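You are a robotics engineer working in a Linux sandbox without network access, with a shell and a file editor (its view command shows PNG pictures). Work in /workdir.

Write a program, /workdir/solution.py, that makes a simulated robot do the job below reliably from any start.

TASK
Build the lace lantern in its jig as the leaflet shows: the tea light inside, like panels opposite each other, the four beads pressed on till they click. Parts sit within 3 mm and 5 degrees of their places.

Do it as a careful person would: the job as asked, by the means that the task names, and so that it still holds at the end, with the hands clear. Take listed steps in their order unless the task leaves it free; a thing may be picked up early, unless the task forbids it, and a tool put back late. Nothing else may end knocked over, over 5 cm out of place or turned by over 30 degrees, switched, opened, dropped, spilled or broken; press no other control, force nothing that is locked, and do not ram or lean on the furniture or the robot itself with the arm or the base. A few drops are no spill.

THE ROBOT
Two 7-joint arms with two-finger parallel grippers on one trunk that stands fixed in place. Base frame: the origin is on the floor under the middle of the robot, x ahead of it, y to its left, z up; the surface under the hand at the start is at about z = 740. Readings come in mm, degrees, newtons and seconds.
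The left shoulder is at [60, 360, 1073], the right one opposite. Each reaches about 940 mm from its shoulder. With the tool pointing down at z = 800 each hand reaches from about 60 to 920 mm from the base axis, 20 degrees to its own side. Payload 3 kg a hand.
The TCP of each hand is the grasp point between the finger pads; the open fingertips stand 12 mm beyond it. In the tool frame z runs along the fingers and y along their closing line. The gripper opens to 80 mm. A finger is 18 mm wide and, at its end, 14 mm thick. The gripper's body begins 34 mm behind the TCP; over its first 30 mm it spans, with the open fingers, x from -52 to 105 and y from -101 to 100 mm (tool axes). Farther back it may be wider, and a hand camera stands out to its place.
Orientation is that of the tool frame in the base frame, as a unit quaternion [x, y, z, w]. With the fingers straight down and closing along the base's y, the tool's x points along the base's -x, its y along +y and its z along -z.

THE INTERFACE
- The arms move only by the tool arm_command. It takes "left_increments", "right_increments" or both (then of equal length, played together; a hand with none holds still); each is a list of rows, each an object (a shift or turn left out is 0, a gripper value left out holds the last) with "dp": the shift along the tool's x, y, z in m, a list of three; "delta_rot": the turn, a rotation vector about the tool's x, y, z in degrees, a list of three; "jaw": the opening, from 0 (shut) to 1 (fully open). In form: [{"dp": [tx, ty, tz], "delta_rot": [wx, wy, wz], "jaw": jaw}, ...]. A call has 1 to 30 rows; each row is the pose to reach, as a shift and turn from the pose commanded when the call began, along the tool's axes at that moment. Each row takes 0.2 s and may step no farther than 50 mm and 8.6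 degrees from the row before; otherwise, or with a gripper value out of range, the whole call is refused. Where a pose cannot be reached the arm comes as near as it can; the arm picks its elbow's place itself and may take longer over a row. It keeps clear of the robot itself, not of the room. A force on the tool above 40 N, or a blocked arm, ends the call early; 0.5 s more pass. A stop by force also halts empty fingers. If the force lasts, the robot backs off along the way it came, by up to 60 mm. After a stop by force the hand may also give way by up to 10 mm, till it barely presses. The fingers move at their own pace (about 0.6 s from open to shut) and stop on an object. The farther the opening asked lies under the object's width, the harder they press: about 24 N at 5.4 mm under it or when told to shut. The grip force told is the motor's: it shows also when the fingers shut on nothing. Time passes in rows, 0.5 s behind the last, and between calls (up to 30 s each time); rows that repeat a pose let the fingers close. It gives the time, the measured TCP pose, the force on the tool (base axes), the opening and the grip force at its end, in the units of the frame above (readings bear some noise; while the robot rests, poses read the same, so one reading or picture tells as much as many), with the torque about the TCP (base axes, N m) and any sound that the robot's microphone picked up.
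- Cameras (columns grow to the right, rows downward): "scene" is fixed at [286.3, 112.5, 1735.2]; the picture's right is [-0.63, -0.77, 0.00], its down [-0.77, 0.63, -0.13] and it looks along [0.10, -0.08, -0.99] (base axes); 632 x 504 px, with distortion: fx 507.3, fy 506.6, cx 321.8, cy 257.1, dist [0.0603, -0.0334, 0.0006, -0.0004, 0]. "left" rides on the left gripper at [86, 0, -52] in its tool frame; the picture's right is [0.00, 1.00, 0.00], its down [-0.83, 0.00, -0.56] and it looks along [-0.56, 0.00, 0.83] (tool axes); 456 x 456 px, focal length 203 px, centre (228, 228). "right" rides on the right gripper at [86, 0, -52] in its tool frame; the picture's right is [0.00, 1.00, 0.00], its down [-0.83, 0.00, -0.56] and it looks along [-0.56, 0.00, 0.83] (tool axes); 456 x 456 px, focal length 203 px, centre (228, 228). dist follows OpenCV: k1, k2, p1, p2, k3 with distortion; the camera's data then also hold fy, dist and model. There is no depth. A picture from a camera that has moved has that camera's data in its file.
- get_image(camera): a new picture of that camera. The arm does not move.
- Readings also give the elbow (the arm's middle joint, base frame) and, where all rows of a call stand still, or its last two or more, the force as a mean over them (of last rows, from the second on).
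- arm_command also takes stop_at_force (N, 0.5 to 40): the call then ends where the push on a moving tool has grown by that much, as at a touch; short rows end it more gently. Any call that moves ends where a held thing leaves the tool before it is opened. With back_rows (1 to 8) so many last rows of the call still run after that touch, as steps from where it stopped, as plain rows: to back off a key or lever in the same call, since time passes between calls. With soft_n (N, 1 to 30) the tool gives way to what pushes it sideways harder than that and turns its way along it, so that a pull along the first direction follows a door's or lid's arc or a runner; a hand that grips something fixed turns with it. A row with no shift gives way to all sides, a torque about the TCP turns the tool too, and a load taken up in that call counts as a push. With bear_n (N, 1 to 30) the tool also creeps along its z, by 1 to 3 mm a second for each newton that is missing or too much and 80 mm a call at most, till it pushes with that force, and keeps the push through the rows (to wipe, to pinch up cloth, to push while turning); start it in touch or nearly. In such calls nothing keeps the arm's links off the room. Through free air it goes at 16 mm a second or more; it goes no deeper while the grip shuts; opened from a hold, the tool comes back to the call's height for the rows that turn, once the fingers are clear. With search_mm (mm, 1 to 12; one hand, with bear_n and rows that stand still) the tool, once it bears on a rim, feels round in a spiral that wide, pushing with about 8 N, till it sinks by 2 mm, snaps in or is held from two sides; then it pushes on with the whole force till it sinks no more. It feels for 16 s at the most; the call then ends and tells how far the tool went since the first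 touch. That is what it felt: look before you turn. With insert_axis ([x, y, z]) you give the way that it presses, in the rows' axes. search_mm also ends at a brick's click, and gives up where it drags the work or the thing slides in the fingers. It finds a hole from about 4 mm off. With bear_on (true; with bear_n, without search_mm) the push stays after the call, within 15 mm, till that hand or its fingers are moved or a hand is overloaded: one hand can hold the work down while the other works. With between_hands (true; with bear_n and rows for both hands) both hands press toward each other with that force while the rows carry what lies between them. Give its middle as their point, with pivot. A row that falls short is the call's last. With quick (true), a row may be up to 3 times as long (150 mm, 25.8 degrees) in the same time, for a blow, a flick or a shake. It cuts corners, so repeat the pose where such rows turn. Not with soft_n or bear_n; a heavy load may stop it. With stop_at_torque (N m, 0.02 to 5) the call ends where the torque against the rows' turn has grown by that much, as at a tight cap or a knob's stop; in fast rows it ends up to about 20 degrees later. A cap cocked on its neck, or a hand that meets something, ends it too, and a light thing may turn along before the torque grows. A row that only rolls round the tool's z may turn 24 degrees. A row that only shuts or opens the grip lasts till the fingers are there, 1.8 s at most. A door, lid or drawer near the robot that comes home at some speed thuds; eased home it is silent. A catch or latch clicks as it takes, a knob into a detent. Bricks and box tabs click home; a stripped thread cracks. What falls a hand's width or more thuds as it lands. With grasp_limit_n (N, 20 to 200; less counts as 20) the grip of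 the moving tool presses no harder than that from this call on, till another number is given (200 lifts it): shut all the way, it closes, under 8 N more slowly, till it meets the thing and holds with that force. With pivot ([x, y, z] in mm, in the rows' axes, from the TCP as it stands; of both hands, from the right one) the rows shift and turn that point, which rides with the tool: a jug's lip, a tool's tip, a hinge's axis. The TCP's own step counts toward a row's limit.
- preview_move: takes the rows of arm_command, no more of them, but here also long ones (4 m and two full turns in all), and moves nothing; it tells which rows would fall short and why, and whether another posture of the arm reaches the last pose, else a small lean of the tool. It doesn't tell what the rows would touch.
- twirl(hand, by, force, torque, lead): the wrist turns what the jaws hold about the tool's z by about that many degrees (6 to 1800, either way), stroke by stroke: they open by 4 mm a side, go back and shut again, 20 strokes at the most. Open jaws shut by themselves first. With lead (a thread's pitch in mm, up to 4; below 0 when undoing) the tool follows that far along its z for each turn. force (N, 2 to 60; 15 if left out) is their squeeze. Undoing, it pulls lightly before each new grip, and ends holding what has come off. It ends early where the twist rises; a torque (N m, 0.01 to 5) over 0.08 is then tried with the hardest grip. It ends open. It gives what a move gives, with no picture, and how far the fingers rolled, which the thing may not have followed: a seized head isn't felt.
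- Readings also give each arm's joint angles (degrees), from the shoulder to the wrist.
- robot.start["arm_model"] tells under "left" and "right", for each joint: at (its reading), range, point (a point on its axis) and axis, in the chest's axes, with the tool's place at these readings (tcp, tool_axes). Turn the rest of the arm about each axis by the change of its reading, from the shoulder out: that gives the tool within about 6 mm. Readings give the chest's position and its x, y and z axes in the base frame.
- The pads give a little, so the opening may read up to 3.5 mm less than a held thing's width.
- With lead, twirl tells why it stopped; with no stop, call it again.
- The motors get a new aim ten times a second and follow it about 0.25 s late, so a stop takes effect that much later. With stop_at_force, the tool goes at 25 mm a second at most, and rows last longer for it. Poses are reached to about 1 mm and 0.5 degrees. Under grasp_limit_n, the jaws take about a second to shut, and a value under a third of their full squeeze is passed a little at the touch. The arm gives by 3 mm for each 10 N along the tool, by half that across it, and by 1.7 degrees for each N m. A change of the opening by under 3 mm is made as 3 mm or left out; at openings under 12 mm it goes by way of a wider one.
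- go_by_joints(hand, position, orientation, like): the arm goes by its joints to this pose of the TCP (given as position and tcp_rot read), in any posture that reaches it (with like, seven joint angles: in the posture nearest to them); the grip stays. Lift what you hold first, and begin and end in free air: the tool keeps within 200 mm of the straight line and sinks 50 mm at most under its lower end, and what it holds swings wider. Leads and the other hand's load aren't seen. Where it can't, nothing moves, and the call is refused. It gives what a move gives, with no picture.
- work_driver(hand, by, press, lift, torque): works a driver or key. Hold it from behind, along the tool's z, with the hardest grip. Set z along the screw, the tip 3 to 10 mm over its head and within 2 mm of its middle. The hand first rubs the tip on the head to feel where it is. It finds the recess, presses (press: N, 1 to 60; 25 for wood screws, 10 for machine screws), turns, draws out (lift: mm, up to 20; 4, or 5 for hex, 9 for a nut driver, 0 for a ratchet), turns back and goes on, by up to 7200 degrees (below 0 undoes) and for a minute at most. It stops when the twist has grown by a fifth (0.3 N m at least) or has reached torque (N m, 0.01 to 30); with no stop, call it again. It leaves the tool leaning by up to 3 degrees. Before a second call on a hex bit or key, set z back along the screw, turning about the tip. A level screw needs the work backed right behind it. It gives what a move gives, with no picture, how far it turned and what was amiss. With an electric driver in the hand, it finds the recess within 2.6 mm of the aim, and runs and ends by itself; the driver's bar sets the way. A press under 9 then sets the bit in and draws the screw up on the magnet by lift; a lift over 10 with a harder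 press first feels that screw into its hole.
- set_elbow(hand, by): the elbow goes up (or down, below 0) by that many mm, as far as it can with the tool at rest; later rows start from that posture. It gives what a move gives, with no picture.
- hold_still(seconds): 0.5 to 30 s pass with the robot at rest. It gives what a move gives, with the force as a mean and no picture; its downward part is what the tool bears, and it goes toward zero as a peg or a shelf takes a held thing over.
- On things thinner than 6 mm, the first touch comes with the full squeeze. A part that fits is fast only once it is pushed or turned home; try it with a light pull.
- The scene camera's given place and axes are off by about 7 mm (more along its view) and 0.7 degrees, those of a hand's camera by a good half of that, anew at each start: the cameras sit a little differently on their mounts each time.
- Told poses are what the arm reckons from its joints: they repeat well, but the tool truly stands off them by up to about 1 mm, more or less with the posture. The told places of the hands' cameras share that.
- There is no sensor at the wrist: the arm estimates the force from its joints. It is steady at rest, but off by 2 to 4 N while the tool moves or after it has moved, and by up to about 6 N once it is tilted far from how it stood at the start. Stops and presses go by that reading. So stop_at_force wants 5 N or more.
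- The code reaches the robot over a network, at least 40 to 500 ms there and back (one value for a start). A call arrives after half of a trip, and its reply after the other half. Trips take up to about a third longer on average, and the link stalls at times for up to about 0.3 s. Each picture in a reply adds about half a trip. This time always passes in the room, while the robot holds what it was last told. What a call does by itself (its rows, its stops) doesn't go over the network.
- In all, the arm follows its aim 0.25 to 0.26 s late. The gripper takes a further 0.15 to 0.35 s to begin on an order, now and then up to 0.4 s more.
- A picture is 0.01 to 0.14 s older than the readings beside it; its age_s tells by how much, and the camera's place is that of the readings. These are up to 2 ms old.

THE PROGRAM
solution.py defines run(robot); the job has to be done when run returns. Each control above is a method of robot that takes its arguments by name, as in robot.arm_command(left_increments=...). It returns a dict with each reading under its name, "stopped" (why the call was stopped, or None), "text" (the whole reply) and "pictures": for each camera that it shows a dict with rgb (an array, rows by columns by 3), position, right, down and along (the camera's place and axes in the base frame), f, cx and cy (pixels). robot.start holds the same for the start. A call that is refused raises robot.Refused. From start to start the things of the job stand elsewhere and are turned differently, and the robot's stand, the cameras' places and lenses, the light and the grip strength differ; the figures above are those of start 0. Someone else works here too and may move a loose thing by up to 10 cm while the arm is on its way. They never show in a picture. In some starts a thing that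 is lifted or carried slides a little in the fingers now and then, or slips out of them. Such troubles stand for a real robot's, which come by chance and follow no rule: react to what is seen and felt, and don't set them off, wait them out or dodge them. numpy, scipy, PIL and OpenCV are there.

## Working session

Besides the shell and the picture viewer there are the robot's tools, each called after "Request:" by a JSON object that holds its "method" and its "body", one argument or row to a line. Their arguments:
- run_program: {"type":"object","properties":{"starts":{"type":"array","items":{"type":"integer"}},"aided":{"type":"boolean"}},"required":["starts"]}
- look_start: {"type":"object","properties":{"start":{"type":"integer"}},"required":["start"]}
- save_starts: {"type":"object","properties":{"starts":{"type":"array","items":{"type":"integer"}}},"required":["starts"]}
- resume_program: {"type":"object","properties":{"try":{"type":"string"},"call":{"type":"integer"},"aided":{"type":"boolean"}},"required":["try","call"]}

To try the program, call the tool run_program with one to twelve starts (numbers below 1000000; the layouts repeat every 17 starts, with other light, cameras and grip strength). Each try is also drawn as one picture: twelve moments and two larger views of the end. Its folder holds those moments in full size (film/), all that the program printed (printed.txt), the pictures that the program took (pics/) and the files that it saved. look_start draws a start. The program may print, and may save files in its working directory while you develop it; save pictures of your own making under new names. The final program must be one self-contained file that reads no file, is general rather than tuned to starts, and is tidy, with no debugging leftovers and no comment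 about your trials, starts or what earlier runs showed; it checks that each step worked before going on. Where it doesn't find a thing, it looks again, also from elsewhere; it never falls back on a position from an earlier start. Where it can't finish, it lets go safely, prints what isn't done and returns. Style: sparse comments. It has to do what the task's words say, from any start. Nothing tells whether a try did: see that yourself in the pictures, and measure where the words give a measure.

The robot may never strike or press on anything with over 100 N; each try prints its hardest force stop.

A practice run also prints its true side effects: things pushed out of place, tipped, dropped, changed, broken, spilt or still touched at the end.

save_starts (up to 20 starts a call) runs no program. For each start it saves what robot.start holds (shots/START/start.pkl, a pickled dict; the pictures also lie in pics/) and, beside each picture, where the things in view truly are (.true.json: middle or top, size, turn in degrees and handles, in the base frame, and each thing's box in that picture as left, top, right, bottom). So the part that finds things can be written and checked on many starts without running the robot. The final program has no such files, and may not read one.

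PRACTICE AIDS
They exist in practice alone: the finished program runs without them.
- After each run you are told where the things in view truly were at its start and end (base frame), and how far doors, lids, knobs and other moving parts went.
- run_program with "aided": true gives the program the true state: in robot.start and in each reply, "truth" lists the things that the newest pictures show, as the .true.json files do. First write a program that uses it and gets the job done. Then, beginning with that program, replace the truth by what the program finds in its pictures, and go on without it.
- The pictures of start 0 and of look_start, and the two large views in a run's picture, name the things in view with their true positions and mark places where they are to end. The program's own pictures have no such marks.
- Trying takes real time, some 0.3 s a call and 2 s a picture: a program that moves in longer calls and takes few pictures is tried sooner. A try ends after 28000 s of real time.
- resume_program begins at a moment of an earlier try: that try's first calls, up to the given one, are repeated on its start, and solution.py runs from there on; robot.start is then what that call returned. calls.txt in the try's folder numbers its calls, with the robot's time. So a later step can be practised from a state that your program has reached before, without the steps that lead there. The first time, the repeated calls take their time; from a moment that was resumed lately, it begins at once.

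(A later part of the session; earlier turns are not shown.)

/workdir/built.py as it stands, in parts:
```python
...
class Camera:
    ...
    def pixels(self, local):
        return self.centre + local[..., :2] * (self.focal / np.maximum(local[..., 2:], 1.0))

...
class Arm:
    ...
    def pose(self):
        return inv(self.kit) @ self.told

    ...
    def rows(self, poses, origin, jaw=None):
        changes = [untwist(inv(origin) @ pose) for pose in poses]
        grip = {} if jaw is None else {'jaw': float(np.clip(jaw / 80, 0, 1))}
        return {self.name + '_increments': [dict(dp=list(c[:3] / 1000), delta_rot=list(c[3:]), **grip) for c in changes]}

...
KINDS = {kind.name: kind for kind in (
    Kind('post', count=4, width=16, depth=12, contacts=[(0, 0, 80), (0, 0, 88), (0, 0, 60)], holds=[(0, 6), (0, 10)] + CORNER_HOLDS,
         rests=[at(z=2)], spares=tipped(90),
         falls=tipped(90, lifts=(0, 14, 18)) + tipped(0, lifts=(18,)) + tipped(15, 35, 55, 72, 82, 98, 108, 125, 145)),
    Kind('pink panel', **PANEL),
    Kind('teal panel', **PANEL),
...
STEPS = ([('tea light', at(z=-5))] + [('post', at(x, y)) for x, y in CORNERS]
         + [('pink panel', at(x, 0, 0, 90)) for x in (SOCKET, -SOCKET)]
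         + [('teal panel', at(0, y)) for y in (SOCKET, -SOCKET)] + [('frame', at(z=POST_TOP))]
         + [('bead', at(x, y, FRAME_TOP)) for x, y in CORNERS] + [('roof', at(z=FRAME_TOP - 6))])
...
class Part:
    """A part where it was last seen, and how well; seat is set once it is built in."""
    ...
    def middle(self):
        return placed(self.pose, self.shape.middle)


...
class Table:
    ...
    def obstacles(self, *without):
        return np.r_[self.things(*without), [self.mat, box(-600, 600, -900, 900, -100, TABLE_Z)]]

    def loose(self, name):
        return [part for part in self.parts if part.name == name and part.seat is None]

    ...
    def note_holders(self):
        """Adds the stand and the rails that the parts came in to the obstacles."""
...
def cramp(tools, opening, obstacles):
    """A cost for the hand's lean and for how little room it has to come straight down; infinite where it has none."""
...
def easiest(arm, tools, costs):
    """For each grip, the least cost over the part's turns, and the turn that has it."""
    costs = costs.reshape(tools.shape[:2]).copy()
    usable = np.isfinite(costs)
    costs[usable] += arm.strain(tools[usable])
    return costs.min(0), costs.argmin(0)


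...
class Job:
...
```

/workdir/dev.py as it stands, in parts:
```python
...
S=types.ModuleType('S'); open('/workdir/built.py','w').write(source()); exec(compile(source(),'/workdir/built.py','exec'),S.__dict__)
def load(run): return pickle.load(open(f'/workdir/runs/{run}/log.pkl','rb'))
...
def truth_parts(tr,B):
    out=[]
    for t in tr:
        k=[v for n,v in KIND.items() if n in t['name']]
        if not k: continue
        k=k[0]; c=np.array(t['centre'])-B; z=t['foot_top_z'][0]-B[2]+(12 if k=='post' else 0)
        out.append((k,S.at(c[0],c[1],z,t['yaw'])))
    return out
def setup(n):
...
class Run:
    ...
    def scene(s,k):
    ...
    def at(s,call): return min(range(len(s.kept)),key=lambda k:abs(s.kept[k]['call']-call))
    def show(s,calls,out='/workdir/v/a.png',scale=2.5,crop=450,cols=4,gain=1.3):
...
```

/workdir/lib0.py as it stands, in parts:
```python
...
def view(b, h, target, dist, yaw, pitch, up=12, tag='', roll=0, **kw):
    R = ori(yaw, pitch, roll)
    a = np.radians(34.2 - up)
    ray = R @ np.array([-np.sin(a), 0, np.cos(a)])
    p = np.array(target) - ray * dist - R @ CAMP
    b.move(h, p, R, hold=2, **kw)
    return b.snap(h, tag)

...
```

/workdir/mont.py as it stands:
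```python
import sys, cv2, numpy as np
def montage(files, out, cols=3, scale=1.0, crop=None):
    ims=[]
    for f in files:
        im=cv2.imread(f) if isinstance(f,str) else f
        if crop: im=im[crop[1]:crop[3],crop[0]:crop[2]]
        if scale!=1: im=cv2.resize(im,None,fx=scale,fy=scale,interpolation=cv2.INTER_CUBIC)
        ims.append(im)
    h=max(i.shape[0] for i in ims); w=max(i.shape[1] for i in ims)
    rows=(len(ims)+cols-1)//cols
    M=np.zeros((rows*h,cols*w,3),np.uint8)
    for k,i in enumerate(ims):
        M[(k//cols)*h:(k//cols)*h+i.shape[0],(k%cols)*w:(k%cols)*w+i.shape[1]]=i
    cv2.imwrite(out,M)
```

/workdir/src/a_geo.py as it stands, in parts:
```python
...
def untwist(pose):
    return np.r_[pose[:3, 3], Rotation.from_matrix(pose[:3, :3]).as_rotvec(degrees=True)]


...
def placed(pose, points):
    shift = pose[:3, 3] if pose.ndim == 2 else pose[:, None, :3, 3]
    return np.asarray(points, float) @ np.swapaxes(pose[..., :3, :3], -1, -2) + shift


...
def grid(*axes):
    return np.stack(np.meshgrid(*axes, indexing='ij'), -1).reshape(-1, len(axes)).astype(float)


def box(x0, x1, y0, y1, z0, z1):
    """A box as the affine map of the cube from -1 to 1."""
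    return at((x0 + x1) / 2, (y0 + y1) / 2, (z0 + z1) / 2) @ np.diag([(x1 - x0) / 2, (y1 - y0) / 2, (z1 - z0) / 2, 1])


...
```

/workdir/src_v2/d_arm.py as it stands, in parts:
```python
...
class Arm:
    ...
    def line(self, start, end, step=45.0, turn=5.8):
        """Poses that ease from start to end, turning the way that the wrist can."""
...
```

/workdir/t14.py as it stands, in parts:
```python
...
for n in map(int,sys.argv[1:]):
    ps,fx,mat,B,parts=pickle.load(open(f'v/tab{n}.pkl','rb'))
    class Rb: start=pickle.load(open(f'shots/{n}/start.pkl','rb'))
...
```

```bash
cd /workdir; cat o1.txt o2.txt; grep -v 'check\|spot\|grip [0-9]' runs/016_start0/out.txt | sed 's/\. / /g;s/\.\]/]/g;s/  */ /g' | cut -c1-170 | head -190
```

```text
into the open bead [102.74  51.96  -8.27] 2.8571382626774557
  -> [-150.   40.  -18.    0.    0.  -75.] 0.13828849226461234 0.08102847521217643
1|56|bead l 4.8
into the open bead [-83.85 -78.79  -8.13] 6.086724283527507
  -> [-150.    0.  -18.    0.   -0.  -30.] 9.943198260516507 10.000324935287274
into the open bead [ 84.87 -23.74  -8.3 ] 5.019617408445531
  -> [-150.  100.  -18.   -0.   -0. -120.] 9.954626302292239 10.000324935287239
2|71
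into the open bead [-73.87 -94.89  -8.18] inf
into the open bead [  -3.91 -127.82   -8.15] inf
into the open bead [ 91.06 -65.86  -8.31] 4.372107101464515
  -> [-150.   -0.  -18.   -0.   -0.    0.] 0.09057146169399824 0.08102847521217643
4|68|bead r 5.5|bead l inf 100/100 [  -4. -128.   -8.]
into the open bead [-10.89 -84.72  -8.17] inf
5|44|bead l inf 100/100 [-11. -85.  -8.]
into the open bead [-11.84 -88.93  -8.34] inf
into the open bead [164.39  57.25 -17.95] inf
6|39|bead r 5.0|bead r 6.6 20/20 [-12. -89.  -8.]|bead l inf 170/100 [164.  57. -18.]
10|25|bead l 18.8 0/90 [ 125. -174.  -18.]
into the open bead [-74.81 -93.61  -8.09] 9.41116701525871
  -> [-150.  -40.  -18.    0.   -0.   45.] 29.916701560837353 30.00009923905233
8|36|bead l 5.9
0 == survey 0.00
6 base 0.64 [-47.91 -19.09 -0.13 0.08 0.02 -0.02]
19 cal left [504.02 -14.94 765.46 -0 -0 0.1 ] [ 1.78 1.21 5.6 0.19 -0.05 -0.01] [0.13, 0.23, 0.07, 0.13, 0.04, 0.09, 0.18]
32 cal right [503.91 -14.87 765.34 0 -0 0 ] [ 3.38 1.23 -5.85 -0.35 0.09 -0.63] [0.25, 0.14, 0.35, 0.14, 0.05, 0.04, 0.22]
32 == tea light 38.60
50 plan tea light right 2.76 56 [-115.81 -8.97 1.51] grip [ 0 0 19] lean [0.11 0.03]
55 hover 0.74 0.60 [-0.08 -0.31 -0.07 -0.17 -0.06 0 ] nearby [0.60, [-0.06 -0.37 -0.07]]
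63 watch 6.52 6.52 [-136.38 236.29 130.1 ] [ 29 -10 3 158 120 24 -143]
66 held 0.26 [-0.5 -0.06 0.01 -0.03 0.12 -0 ] 0.26 [-0.73 -0.05 0.21 0 0.65 0 ]
69 held 0.23 [-0.16 0.05 -0.11 -0.02 0.15 -0 ] 0.23 [-0.18 0.06 -0.09 -0.04 0.49 0 ]
75 height -0.30
79 placed 0.32
79 == making room 142.10
79 into the open bead [119.07 75.52 -16.22] 3.62
79 plan bead left 3.62 34 [119.07 75.52 -16.22] grip [ 1.48 0 19.37] lean [ 9.97 10 ]
85 hover 0.45 0.37 [-0.34 0.12 0.01 -0.01 0.02 -0 ] nearby [0.37, [-0.35 0.12 0.01]]
95 == post 203.90
105 plan post left 1.74 34 [ 60.03 189.78 47.37] grip [-0 0 86] lean [0.21 0.03]
110 hover 0.49 0.58 [ 0.5 -0.16 0 -0.02 0.15 1.46] nearby [0.38, [-47.61 15.2 -0.01]]
120 watch 11.69 11.69 [-150.59 -234.65 155.66] [ 27 -16 3 160 131 16 -142]
123 held 0.43 [ 0.51 -0.48 -0.03 -0.05 -0.12 0.43] 0.44 [ 0.68 -0.51 -0.11 -0.04 -0.34 0.68]
126 held 0.45 [ 0.07 0.01 -0.05 -0.14 -0.12 -0.05] 0.45 [ 0.16 0.02 -0.09 -0.15 -0.18 -0.12]
129 height 0.05
133 placed 0.58
133 == post 261.60
133 plan post left 1.88 34 [ 0.15 189.89 47.16] grip [ 0 -0 86] lean [0.15 0.03]
140 hover 0.47 0.58 [0.28 0 0.01 0.01 0.22 0.34] nearby [0.38, [ 0.72 15.3 -0.02]]
148 watch 11.78 11.78 [ 150.44 -233.38 155.59] [ 4 27 3 102 34 86 -141]
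151 held 0.43 [ 0.32 -0.03 -0.44 0.12 -0.12 -0.57] 0.43 [ 0.47 -0.01 -0.56 0.12 -0.31 -0.81]
154 held 0.43 [ 0.18 0.15 -0.07 0.06 -0.09 -0 ] 0.43 [ 0.28 0.16 -0.13 0.07 -0.19 0.03]
158 height 11.07
159 STOPPED left stopped in row 3 (left hand): it sank and bears again, or is held from two sides; the commanded pose is now th [-41.89 -42.59 84.84]
159 searched 0.07 [-0.03 -0.33 0.07 0.03 0.27 0.21]
163 placed 0.58
163 == post 303.70
163 plan post left 1.69 34 [ 60.18 130.04 47.17] grip [ 0 0 86] lean [0.21 0.03]
169 hover 0.49 0.58 [ 0.04 -0.68 -0 -0 0.23 -0.05] nearby [0.42, [ -0.48 -16.31 0.01]]
177 watch 10.71 10.71 [ 178.37 -194.28 155.74] [ 7 30 3 98 44 77 -130]
180 held 0.43 [ 0.36 -0.47 -0.26 -0.08 0.01 -0.21] 0.43 [ 0.41 -0.49 -0.28 -0.09 0.06 -0.18]
183 held 0.42 [ 0.02 0.22 0.14 -0 0.11 0.05] 0.42 [-0.43 0.18 0.47 0.06 1.27 0.42]
186 height -0.22
190 placed 0.55
190 == post 339.80
190 plan post left 1.86 34 [ 0.04 130.01 47.25] grip [ 0 -0 86] lean [0.13 0.03]
196 hover 0.49 0.57 [ 0.25 -0.19 -0.02 0.04 0.21 0.38] nearby [0.32, [ 2.33 -20.51 0.02]]
204 watch 10.71 10.76 [ 93.88 -194.23 155.71] [ 8 18 4 118 47 71 -134]
207 held 0.42 [-0.28 0.02 -0.04 -0.04 -0.11 -0.12] 0.43 [-0.44 0.03 -0.05 -0.04 -0.01 -0.26]
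210 held 0.42 [ 0.22 -0.18 -0.06 -0.05 0.2 -0.28] 0.42 [ 0.15 -0.18 -0.04 -0.05 0.33 -0.37]
217 height -0.07
221 placed 0.58
221 == pink panel 381.80
221 plan pink panel right 1.60 21 [ 74.19 -159.4 29.78] grip [ 0 0 86] lean [0.92 0.03]
226 hover 0.50 0.52 [ 0.78 -0.91 0.01 -0.04 -0.82 -0.23] nearby [0.39, [ 1.48 29.63 -0 ]]
234 watch 10.93 10.95 [234.31 192.3 213.95] [ 8 41 3 71 36 97 -129]
237 held 0.37 [-0.31 -0.06 -0.01 0.05 -0.09 0.09] 0.37 [-0.27 -0.06 0.04 0.06 -0.24 0.1 ]
240 held 0.39 [ 0.18 0.22 -0.04 -0.09 -0.03 -0.1 ] 0.39 [ 0.29 0.24 -0.1 -0.1 -0.05 -0.11]
248 height -0.01
252 placed 0.63
252 == pink panel 430.30
252 plan pink panel right 1.81 21 [ -28.88 -159.73 30.29] grip [-0 0 86] lean [0.13 0.03]
258 hover 0.46 0.47 [-0.16 -0.87 -0 0.02 0.02 -0.06] nearby [0.43, [ -0.61 -11.95 0.01]]
268 watch 11.75 11.75 [-278.09 136.38 213.95] [ 7 -50 73 167 106 9 -47]
271 held 0.43 [-0.68 0.43 0.33 0.1 -0.19 -0.2 ] 0.43 [-0.8 0.46 0.4 0.11 -0.19 -0.24]
274 held 0.43 [-0.12 -0.33 0.24 0 0.03 -0.08] 0.43 [-0.16 -0.35 0.27 -0.01 0.06 -0.07]
279 height 0.08
283 placed 0.53
283 == teal panel 482.50
283 plan teal panel right 2.24 21 [ 23.53 -160.16 30.09] grip [-0 0 86] lean [0.72 0.03]
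291 hover 0.54 0.51 [-0.19 0.69 0 0.04 0.41 -0.34] nearby [0.34, [-91.32 -9.11 0.04]]
299 watch 12.20 12.20 [ 70.56 305.54 214.29] [ 6 5 -2 126 51 71 -129]
302 held 0.47 [ 0.37 -0.29 0.01 -0.1 -0.04 0.09] 0.47 [ 0.42 -0.3 0.01 -0.11 -0.08 0.11]
305 held 0.49 [ 0.22 0.05 -0.24 -0.03 -0.29 -0.06] 0.48 [ 0.38 0.05 -0.24 -0.04 -0.55 -0.07]
310 height 0.16
314 placed 0.55
314 == teal panel 531.90
314 plan teal panel right 2.32 21 [ -81.18 -159.74 30.5 ] grip [ 0 0 86] lean [0.25 0.03]
320 hover 0.47 0.60 [ 0.16 -0.73 -0.01 0.02 -0.13 0.47] nearby [0.57, [ 0.53 4.67 -0 ]]
328 watch 12.19 12.19 [-70.25 221.39 213.88] [ 27 -15 -0 152 80 34 -115]
331 held 0.54 [-0.2 0.36 0.39 0.04 0.02 0.04] 0.54 [-0.24 0.37 0.46 0.05 0.06 0.03]
334 held 0.51 [-0.22 -0.24 0.04 -0.09 0.13 0.11] 0.51 [-0.32 -0.26 0.05 -0.11 0.25 0.14]
339 height 0.32
343 placed 0.51
343 == frame 579.50
343 plan frame left 2.46 45 [-109.87 230.03 -6.38] grip [40.5 0 6 ] lean [0.22 0.03]
348 hover 0.76 0.69 [ 0.32 -0.07 0.07 -0.04 -0.07 -0.15] nearby [0.68, [ 0.33 -0.08 0.08]]
356 watch 14.46 14.46 [-155.77 -156.02 228.24] [ 39 -17 -19 166 -48 -17 25]
359 held 0.35 [-0.12 -0.46 -0.12 0.21 0 -0.06] 0.35 [-0.14 -0.46 -0.1 0.22 -0 -0.04]
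362 held 0.35 [ 0.05 0.07 -0.03 -0.02 0.15 0.07] 0.35 [ 0.06 0.08 -0.04 -0.02 0.17 0.07]
364 height -0.27
368 placed 0.70
368 == bead 614.50
368 plan bead right 2.78 34 [-161.7 125.15 -8.25] grip [ 0 -0 13.5] lean [0.06 0.03]
374 hover 0.70 0.30 [-0.34 -0.84 -0.01 -0.03 -0.02 0 ] nearby [0.30, [-0.35 -0.77 -0.04]]
382 watch 3.21 3.25 [235.43 150.39 239.13] [ 12 42 3 66 38 98 -124]
385 held 0.20 [-0.48 0.26 0.06 -0.02 -0.06 -0 ] 0.20 [-1.83 0.21 0.52 -0.03 10.32 0 ]
388 held 0.08 [-0.13 -0.22 0.05 0.03 -0.01 0 ] 0.10 [-1.32 -0.25 0.15 0.02 13.27 -0 ]
390 height 0.70
391 HEARD [heard: snap]
391 pressed -0.80 True
396 placed 0.39
396 == bead 664.10
396 plan bead right 2.98 34 [-48.87 148.93 -8.33] grip [ 0 0 13.5] lean [0.03 0.03]
397 SETBACK bead there is no clear way
397 plan bead left 2.99 34 [-48.87 148.93 -8.33] grip [ 0 0 13.5] lean [0.03 0.03]
403 hover 0.71 0.71 [ 0.08 0.41 0.02 0.03 0.03 -0 ] nearby [0.71, [0.06 0.43 0.03]]
411 watch 3.17 3.17 [ 150.95 -234.57 239.28] [ 2 21 4 98 34 94 -137]
414 held 0.13 [-0.34 0.04 -0.11 -0.03 -0.02 0 ] 0.12 [ 1.54 -0.02 2.26 -0.02 -15.25 -0 ]
417 held 0.15 [ 0.07 0.13 -0.01 -0.02 0.01 -0 ] 0.16 [-0.01 0.13 -0.03 -0.03 1.44 0 ]
419 height 1.23
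420 HEARD [heard: snap]
420 pressed -0.27 True
425 placed 0.47
425 == bead 716.90
425 plan bead left 3.11 34 [-166.96 -228.71 -8.23] grip [ 0 0 13.5] lean [0.03 0.03]
426 SETBACK bead there is no clear way
426 plan bead left 3.23 34 [-166.96 -228.71 -8.23] grip [ 0 0 13.5] lean [0.03 0.03]
426 SETBACK bead there is no clear way
426 plan bead left 3.30 34 [-166.96 -228.71 -8.23] grip [ 0 0 13.5] lean [0.03 0.03]
426 SETBACK bead there is no clear way
426 plan bead left 3.41 34 [-166.96 -228.71 -8.23] grip [ 0 0 13.5] lean [0.03 0.03]
426 SETBACK bead there is no clear way
426 plan bead right 3.45 34 [-166.96 -228.71 -8.23] grip [-0.83 0.48 16.42] lean [ 9.99 10 ]
431 hover 0.71 0.57 [ 0.22 -0.74 0.03 -0.01 -0.03 0 ] nearby [0.57, [ 0.23 -0.74 0.03]]
439 watch 3.50 3.50 [-94.02 278.3 238.58] [ 23 -25 -1 159 80 27 -106]
442 held 0.15 [ 0.49 -0.53 0.68 0.06 0.02 0 ] 0.15 [ 0.26 -0.62 0.77 0.08 1.1 -0 ]
445 held 0.17 [-0.05 -0.27 0.41 0.02 -0.07 -0 ] 0.16 [ 0.12 -0.3 0.55 0.01 -1.82 0 ]
447 height 0.22
448 HEARD [heard: snap]
448 pressed -1.89 True
453 placed 0.31
453 == bead 781.90
453 plan bead left 3.60 34 [-149.37 -1.45 -8.32] grip [-0 0 13.5] lean [0.04 0.03]
459 hover 0.68 0.69 [ 0.28 0.33 0.04 0.01 0.03 -0 ] nearby [0.69, [0.28 0.33 0.04]]
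467 watch 3.14 3.25 [ 150.68 -150.61 238.88] [ 12 24 2 96 39 91 -132]
470 held 0.09 [ 0.25 -0.32 0.89 0.02 -0 -0 ] 0.07 [ 3.06 -0.52 -1.56 0.01 2.86 -0 ]
473 held 0.20 [-0.1 -0.1 -0.16 -0 -0 -0 ] 0.20 [ 0.1 -0.12 -0.22 -0.01 -1.38 0 ]
477 height 0.82
478 HEARD [heard: snap]
478 pressed -1.39 True
483 placed 0.42
483 == roof 826.70
483 plan roof right 1.70 34 [ 43.89 -291.34 5.9 ] grip [ 0 0 45] lean [0.5 0.03]
488 hover 0.61 0.53 [ 0.23 0.51 0.04 0.09 -0.21 0.23] nearby [0.53, [0.32 0.53 0.04]]
496 watch 10.67 10.67 [192.91 192.38 236.89] [ 10 31 2 85 38 94 -131]
499 held 0.36 [ 0.06 0.34 -0.63 -0.03 -0 -0.06] 0.36 [ 0.1 0.38 -0.69 0 0.02 -0.1 ]
502 held 0.31 [ 0.4 -0 -0.07 0.05 -0.1 -0.09] 0.31 [ 0.67 0.02 -0.12 0.07 -0.83 -0.07]
504 height 0.54
508 placed 0.53
508 == clearing the hands 860.60
511 cpu 196.19
```

View /workdir/runs/016_start0/film.png

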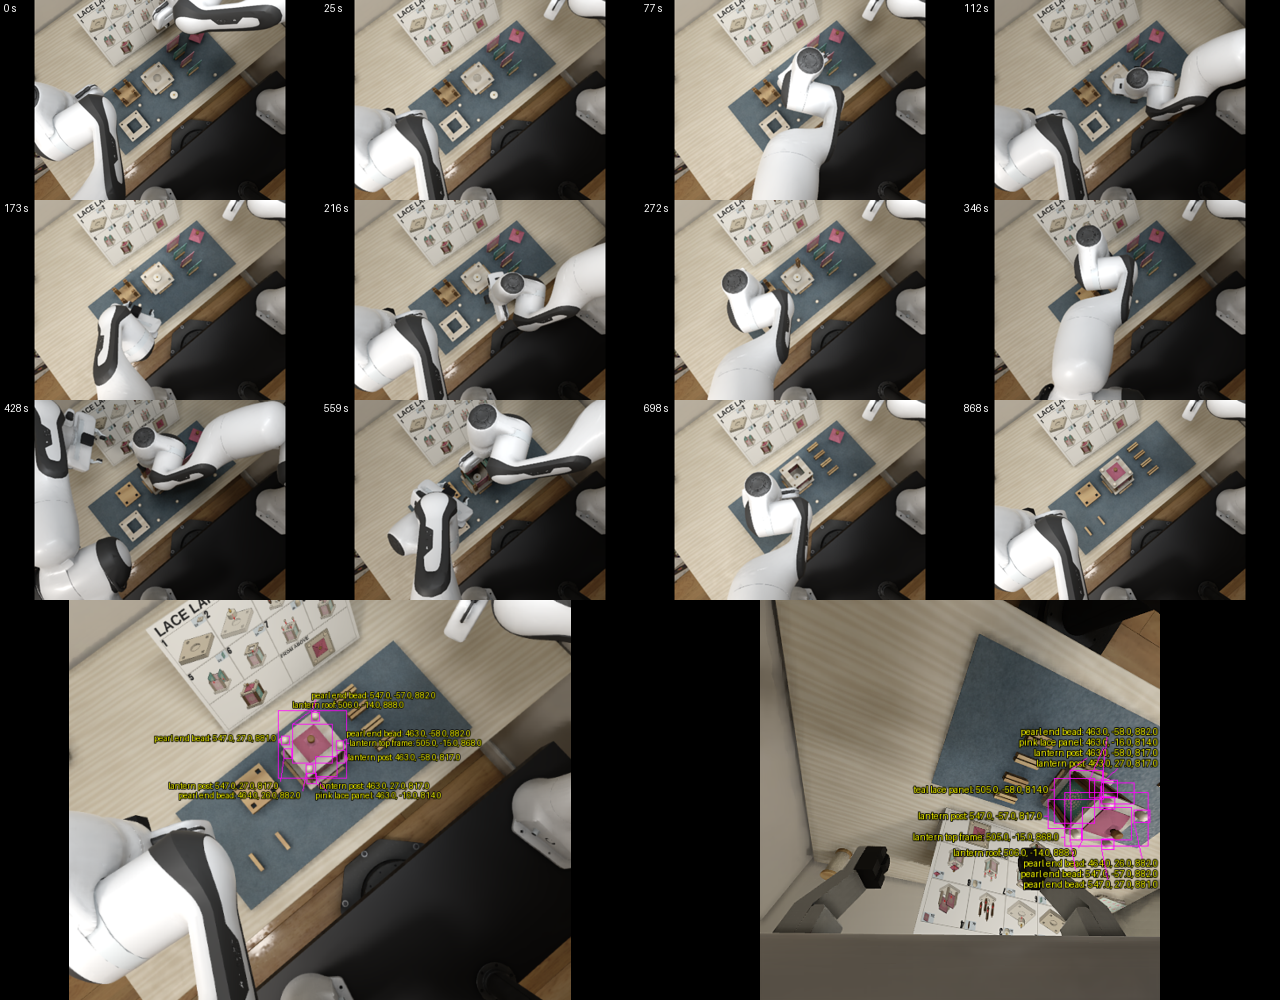

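```bash
cd /workdir; export OMP_NUM_THREADS=1 OPENBLAS_NUM_THREADS=1; cp -r src src_v3
python3 - <<'E'
from dev import *
R=Run('016_start0'); R.show([385,388,396,470,473,483,502,508],scale=5,crop=390,gain=1.1)
E
```

```text
(no output)
```

View /workdir/v/a.png

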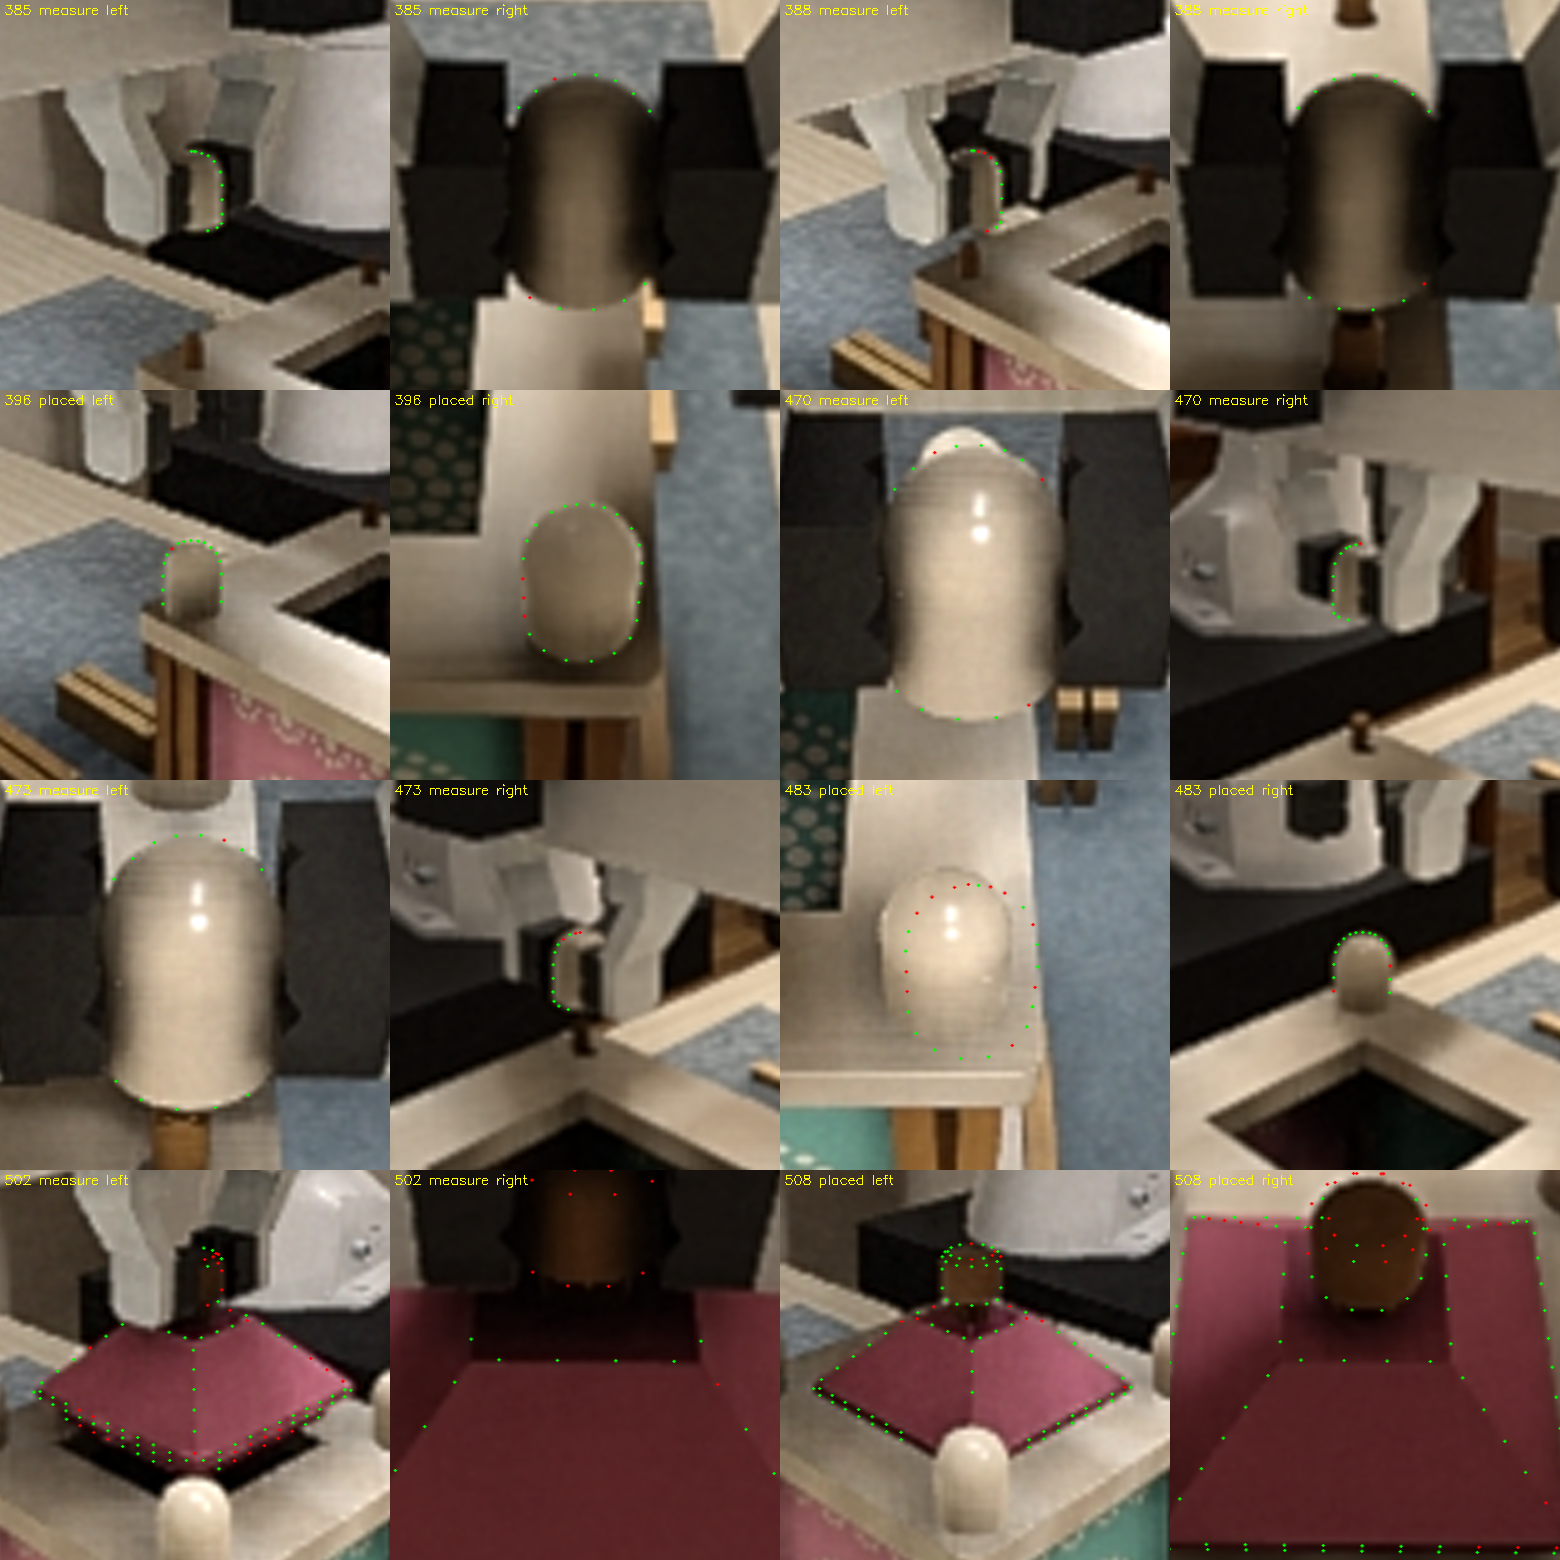

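```bash
cd /workdir; export OMP_NUM_THREADS=1 OPENBLAS_NUM_THREADS=1; cat >> dev.py <<'E'
def wire(view,boxes,scale=3,centre=None,crop=500,gain=1.1,col=(0,255,0)):
    im=cv2.resize(np.clip(view.rgb[...,::-1]*gain,0,255).astype(np.uint8),None,fx=scale,fy=scale,interpolation=cv2.INTER_CUBIC)
    C=S.grid([-1,1],[-1,1],[-1,1]); px=lambda P:(view.pixels(S.placed(np.linalg.inv(view.pose),P))+.5)*scale-.5
    for b in boxes:
        W=S.placed(b,C); q=px(W); z=S.placed(np.linalg.inv(view.pose),W)[:,2]
        for i in range(8):
            for j in range(i):
                if abs(C[i]-C[j]).sum()==2 and min(z[i],z[j])>10: cv2.line(im,tuple((q[i]*16).astype(int)),tuple((q[j]*16).astype(int)),col,1,cv2.LINE_AA,4)
    if centre is not None:
        c=np.clip(px(np.array([centre]))[0].astype(int),crop//2,im.shape[0]-crop//2); im=im[c[1]-crop//2:c[1]+crop//2,c[0]-crop//2:c[0]+crop//2]
    return cv2.rotate(im,cv2.ROTATE_180)
E
python3 - <<'E'
from dev import *
R=Run('016_start0'); ims=[]
for c,k in ((291,0),(320,0),(226,0)):
    e,job,views,part=R.scene(R.at(c)); ims.append(wire(views[k],job.table.fixtures[6:],3,(0,-160,-10),780))
B,arms,V,parts=setup(6); ps,fx,mat,B,parts=pickle.load(open(f'v/tab6.pkl','rb'))
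print(S.untwist(fx[4]@np.diag(1/np.r_[np.linalg.norm(fx[4][:3,:3],axis=0),1])@S.at(-30,0,-132.5)),[S.untwist(p[1]) for p in ps if p[0]=='bead'],[Q[:3,3] for k,Q in parts if k=='bead'])
sheet=fx[4]@S.box(-1,-.999,-.2,.4,-.768,0)
v=sorted(V[:14],key=lambda v:np.linalg.norm(v.pose[:3,3]-(165,57,-18)))
ims+=[wire(w,[sheet,mat],5,(165,57,-18),780) for w in v[:3]]
montage([cv2.resize(i,(530,530),interpolation=cv2.INTER_AREA) for i in ims],'v/a.png',3)
E
```

```text
[172.     0.   -26.     2.32  29.44  -8.8 ] [array([-11.83, -88.93, -18.08,   0.01,  -0.09,  -0.  ]), array([  81.01, -259.75,  -18.07,   -0.05,    0.02,    0.  ]), array([ 173.04,   52.75,  -17.97, -111.84,   27.33,  112.06]), array([-198.19,  -32.9 ,  -26.06,   -0.08,    0.02,    0.  ])] [array([  81., -260.,  -18.]), array([165.,  57., -29.]), array([-199.,  -33.,  -26.]), array([-12., -89., -18.])]
```

View /workdir/v/a.png

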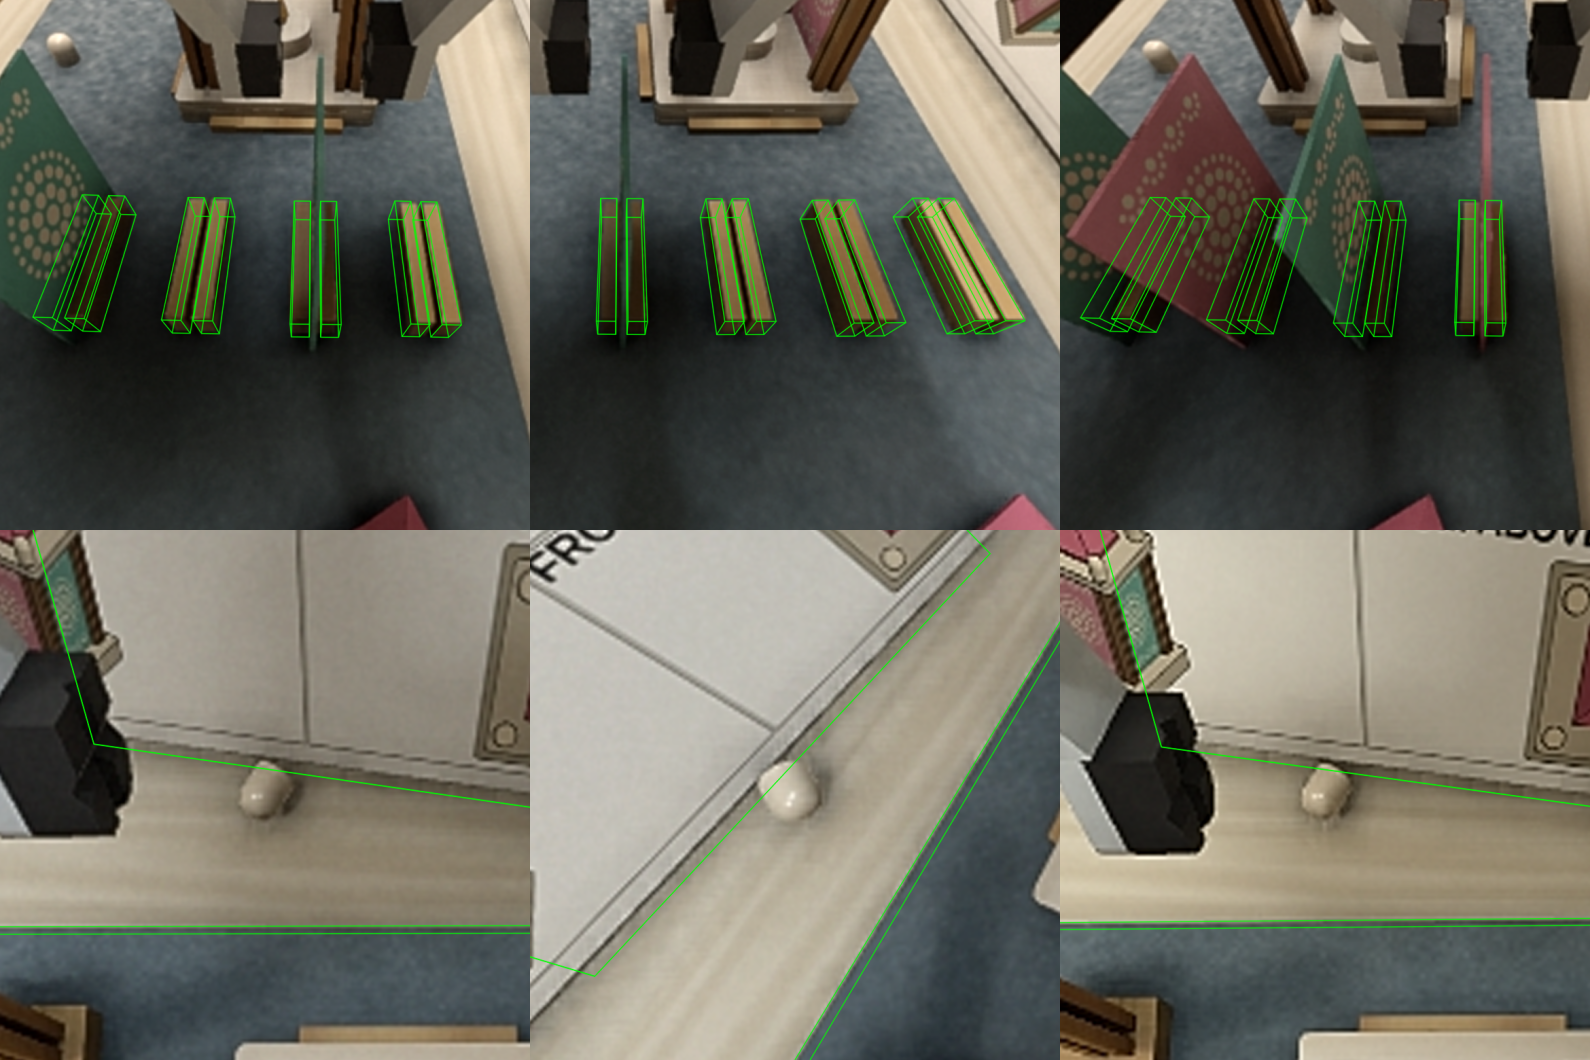

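```bash
cd /workdir; export OMP_NUM_THREADS=1 OPENBLAS_NUM_THREADS=1; head -c 900 shots/15/pics/*scene*.true.json; echo; cat >> dev.py <<'E'
def truth_job(n):
    import json
    tr={}
    for f in glob.glob(f'/workdir/shots/{n}/pics/*.true.json'):
        d=json.load(open(f)); d=d if isinstance(d,list) else d.get('things',d.get('truth'))
        for t in d: tr[(t['name'],tuple(t['centre']))]=t
    tr=list(tr.values()); B=np.array([t['centre'] for t in tr if 'base' in t['name']][0],float); B[2]=766
    class Rb: start=pickle.load(open(f'/workdir/shots/{n}/start.pkl','rb'))
    J=S.Job(Rb); T=J.table; T.mat=S.box(-191,111,-352,352,-26,-18)
    for a in J.arms: a.kit=S.at(*B)
    for t in tr:
        c=np.array(t['centre'])-B
        if 'leaflet' in t['name']:
            yaw=t['yaw']+90; x=c[0]+np.tan(np.radians(yaw))*c[1]-np.tan(np.radians(30))*(c[2]+26)/np.cos(np.radians(yaw))
            T.fixtures.append(S.at(x-LEAF,0,-26,yaw,30)@S.box(0,60,-330,330,-40,305)); J.leaf=x,yaw
    for k,Q in truth_parts(tr,B):
        if k=='bead' and Q[2,3]<-26.6: Q=S.at(Q[0,3],Q[1,3],-18,{6:153,10:0}.get(n,0),90)@S.at(z=-9.8)
        if k in('bead','roof','tea light','frame'): T.parts.append(S.Part(k,Q))
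    T.parts+=[S.Part('post',S.at(x,y,-4)) for x in (0,60) for y in (130,190)]+[S.Part(k+' panel',S.at(x,-160,-18,90)) for k,x in (('teal',-81),('pink',-29),('teal',23),('pink',75))]
    T.note_holders(); return J
LEAF=0
E
cat > t15.py <<'E'
from dev import *
from numpy.linalg import inv,norm
for n in map(int,sys.argv[1:]):
    J=truth_job(n); T=J.table; kind=S.KINDS['bead']; rows={}
    for name,seat in S.STEPS[:11]:
        for p in T.loose('bead'):
            G=(p.pose@kind.grips); c=S.cramp(G.reshape(-1,4,4),kind.opening,T.obstacles(p))
            rows.setdefault(p,[]).append(min(S.easiest(a,G,c)[0].min() for a in J.arms))
        if T.loose(name): p=min(T.loose(name),key=lambda p:norm(p.middle[:2])); p.pose=p.seat=seat
    print(n,'leaf',np.round(J.leaf),len(rows),*[f'{p.middle[:2].round()}{"L" if p.pose[2,2]<.5 else ""} '+' '.join('%.0f'%c if c<99 else '-' for c in r) for p,r in rows.items() if max(r)>5],sep=' | ',flush=True)
E
(python3 t15.py 0 1 2 3 4 5 6 7 > o1.txt 2>&1 &); python3 t15.py 8 9 10 11 12 13 14 15 16 > o2.txt 2>&1; sleep 5; cat o1.txt o2.txt
```

```text
{"time_s": 0.0, "things": [{"name": "lantern post", "centre": [564.0, 215.0, 813.0], "size": [16.0, 16.0, 127.0], "yaw": -90.0, "tilt": 0, "foot_top_z": [750.0, 877.0], "box": [218, 191, 238, 213]}, {"name": "lantern post", "centre": [564.0, 275.0, 813.0], "size": [16.0, 16.0, 127.0], "yaw": -90.0, "tilt": 0, "foot_top_z": [750.0, 877.0], "box": [187, 200, 210, 222]}, {"name": "lantern post", "centre": [504.0, 215.0, 813.0], "size": [16.0, 16.0, 127.0], "yaw": -90.0, "tilt": 0, "foot_top_z": [750.0, 877.0], "box": [227, 222, 247, 241]}, {"name": "lantern post", "centre": [504.0, 275.0, 813.0], "size": [16.0, 16.0, 127.0], "yaw": -90.0, "tilt": 0, "foot_top_z": [750.0, 877.0], "box": [195, 231, 218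, 249]}, {"name": "pink lace panel", "centre": [579.0, -75.0, 796.0], "size": [75.0, 2.0, 96.0], "yaw": -90.0, "tilt": 0, "foot_top_z": [748.0, 844.0], "box": [348, 141, 388, 168]}, {"name": "pi
Traceback (most recent call last):
  File "/workdir/t15.py", line 4, in <module>
    J=truth_job(n); T=J.table; kind=S.KINDS['bead']; rows={}
  File "/workdir/dev.py", line 103, in truth_job
    tr=list(tr.values()); B=np.array([t['centre'] for t in tr if 'base' in t['name']][0],float); B[2]=766
                                     ~~~~~~~~~~~~~~~~~~~~~~~~~~~~~~~~~~~~~~~~~~~~~~~~^^^
IndexError: list index out of range
Traceback (most recent call last):
  File "/workdir/t15.py", line 4, in <module>
    J=truth_job(n); T=J.table; kind=S.KINDS['bead']; rows={}
  File "/workdir/dev.py", line 103, in truth_job
    tr=list(tr.values()); B=np.array([t['centre'] for t in tr if 'base' in t['name']][0],float); B[2]=766
                                     ~~~~~~~~~~~~~~~~~~~~~~~~~~~~~~~~~~~~~~~~~~~~~~~~^^^
IndexError: list index out of range
```

```bash
cd /workdir; export OMP_NUM_THREADS=1 OPENBLAS_NUM_THREADS=1; sed -i "s/B=np.array(\[t\['centre'\] for t in tr if 'base' in t\['name'\]\]\[0\],float)/B=np.array([t['centre'] for t in tr if 'frame' in t['name']][0],float)+[110,-230,0]/; s/{6:153,10:0}.get(n,0),90/{6:153,10:0}.get(n,0),90/" dev.py
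(python3 t15.py 0 1 2 3 4 5 6 7 > o1.txt 2>&1 &); python3 t15.py 8 9 10 11 12 13 14 15 16 > o2.txt 2>&1; sleep 5; cat o1.txt o2.txt
```

```text
0 | leaf | [205.  -3.] | 4 | [ 42. -42.] 1 1 1 1 - - - - - - - | [-49. 149.] 6 6 3 1 1 1 1 1 1 1 1
Traceback (most recent call last):
  File "/workdir/t15.py", line 10, in <module>
    print(n,'leaf',np.round(J.leaf),len(rows),*[f'{p.middle[:2].round()}{"L" if p.pose[2,2]<.5 else ""} '+' '.join('%.0f'%c if c<99 else '-' for c in r) for p,r in rows.items() if max(r)>5],sep=' | ',flush=True)
                            ^^^^^^
AttributeError: 'Job' object has no attribute 'leaf'
8 | leaf | [206.   9.] | 4 | [  -6. -160.] - - - - - - - - 4 3 4 | [ 42. -42.] 5 5 5 - - - - - - 2 3
Traceback (most recent call last):
  File "/workdir/t15.py", line 10, in <module>
    print(n,'leaf',np.round(J.leaf),len(rows),*[f'{p.middle[:2].round()}{"L" if p.pose[2,2]<.5 else ""} '+' '.join('%.0f'%c if c<99 else '-' for c in r) for p,r in rows.items() if max(r)>5],sep=' | ',flush=True)
                            ^^^^^^
AttributeError: 'Job' object has no attribute 'leaf'
```

```bash
cd /workdir; export OMP_NUM_THREADS=1 OPENBLAS_NUM_THREADS=1; python3 - <<'E'
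s=open('dev.py').read()
s=s.replace("""            T.fixtures.append(S.at(x-LEAF,0,-26,yaw,30)@S.box(0,60,-330,330,-40,305)); J.leaf=x,yaw
""","""            J.leaf=x-LEAF,yaw
    T.fixtures.append(S.at(J.leaf[0],0,-26,J.leaf[1],30)@S.box(0,60,-330,330,-40,305))
""").replace("J=S.Job(Rb); T=J.table; T.mat","J=S.Job(Rb); J.leaf=(172,0); T=J.table; T.mat").replace("LEAF=0","LEAF=27")
open('dev.py','w').write(s)
s=open('t15.py').read()
s=s.replace("rows.setdefault(p,[])","rows.setdefault(f'{p.middle[:2].round()}{\"L\" if p.pose[2,2]<.5 else \"\"} ',[])").replace("""f'{p.middle[:2].round()}{"L" if p.pose[2,2]<.5 else ""} '+' '.join""","p+' '.join")
open('t15.py','w').write(s)
from dev import *
print([(n,S.untwist(f@np.diag(1/np.r_[np.linalg.norm(f[:3,:3],axis=0),1])@S.at(-30,0,-132.5))[[0,5]].round().tolist()) for n in range(1,13) for f in [pickle.load(open(f'v/tab{n}.pkl','rb'))[1][4]]])
E
(python3 t15.py 0 1 2 3 4 5 6 7 > o1.txt 2>&1 &); python3 t15.py 8 9 10 11 12 13 14 15 16 > o2.txt 2>&1; sleep 5; cat o1.txt o2.txt
```

```text
[(1, [180.0, 11.0]), (2, [155.0, 4.0]), (3, [162.0, -8.0]), (4, [175.0, 4.0]), (5, [175.0, 6.0]), (6, [172.0, -9.0]), (7, [166.0, 9.0]), (8, [184.0, 9.0]), (9, [175.0, -6.0]), (10, [189.0, -9.0]), (11, [166.0, -3.0]), (12, [183.0, 9.0])]
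0 | leaf | [178.  -3.] | 4 | [119.  76.] 1 1 1 1 - - - - - - - | [-49. 149.] 6 6 3 1 1 1 1 1 1 1 1
1 | leaf | [172   0] | 4 | [103.  52.] 1 1 1 1 - - - - - - - | [  30. -224.] - - - - - - - 3 1 1 1
2 | leaf | [172   0] | 4 | [ 85. -24.] 2 2 - - - - - - - - -
3 | leaf | [172   0] | 4
4 | leaf | [172   0] | 4 | [ 91. -66.] 2 2 - - - - - - 5 5 - | [-74. -95.] - - - - - - - - - 2 3 | [  -4. -128.] - - - - - - - - - - -
5 | leaf | [171.   6.] | 4 | [ 99. 146.] - - - 3 2 1 1 1 1 1 1 | [-11. -85.] - - - - - - - - 4 3 -
6 | leaf | [167.  -9.] | 4 | [165.  57.]L - - - - - - - - - - - | [-12. -89.] - - - - - - - - - 2 4
7 | leaf | [161.   9.] | 4
8 | leaf | [179.   9.] | 4 | [  -6. -160.] - - - - - - - - 4 3 4 | [-75. -94.] 5 5 5 - - - - - - 2 3
9 | leaf | [172   0] | 4 | [ 103. -114.] - - - - - - - 3 1 1 1
10 | leaf | [186.  -9.] | 4 | [ 126. -175.]L - - - - - - - - 2 2 2 | [ -88. -221.] - - - - - - - - 4 1 1
11 | leaf | [172   0] | 4 | [-37. 151.] - - 3 3 1 2 2 2 2 2 2 | [ 107. -218.] - - - - - - - 1 1 1 1
12 | leaf | [172   0] | 4
13 | leaf | [172   0] | 4 | [102. -18.] 1 1 3 3 - - - - - - - | [  -4. -184.] - - - - - - - - 3 2 2
14 | leaf | [182.  -5.] | 4
15 | leaf | [172   0] | 4 | [  -6. -122.] - - - - - - - - - - - | [ 162. -125.]L - - - - - - - 2 1 1 1 | [83. -1.] 2 2 2 2 2 2 - - - - - | [164. -44.]L 2 2 - - - - - - - - -
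16 | leaf | [157.   9.] | 4 | [  -3. -110.] - - - - - - - - - 2 2
```

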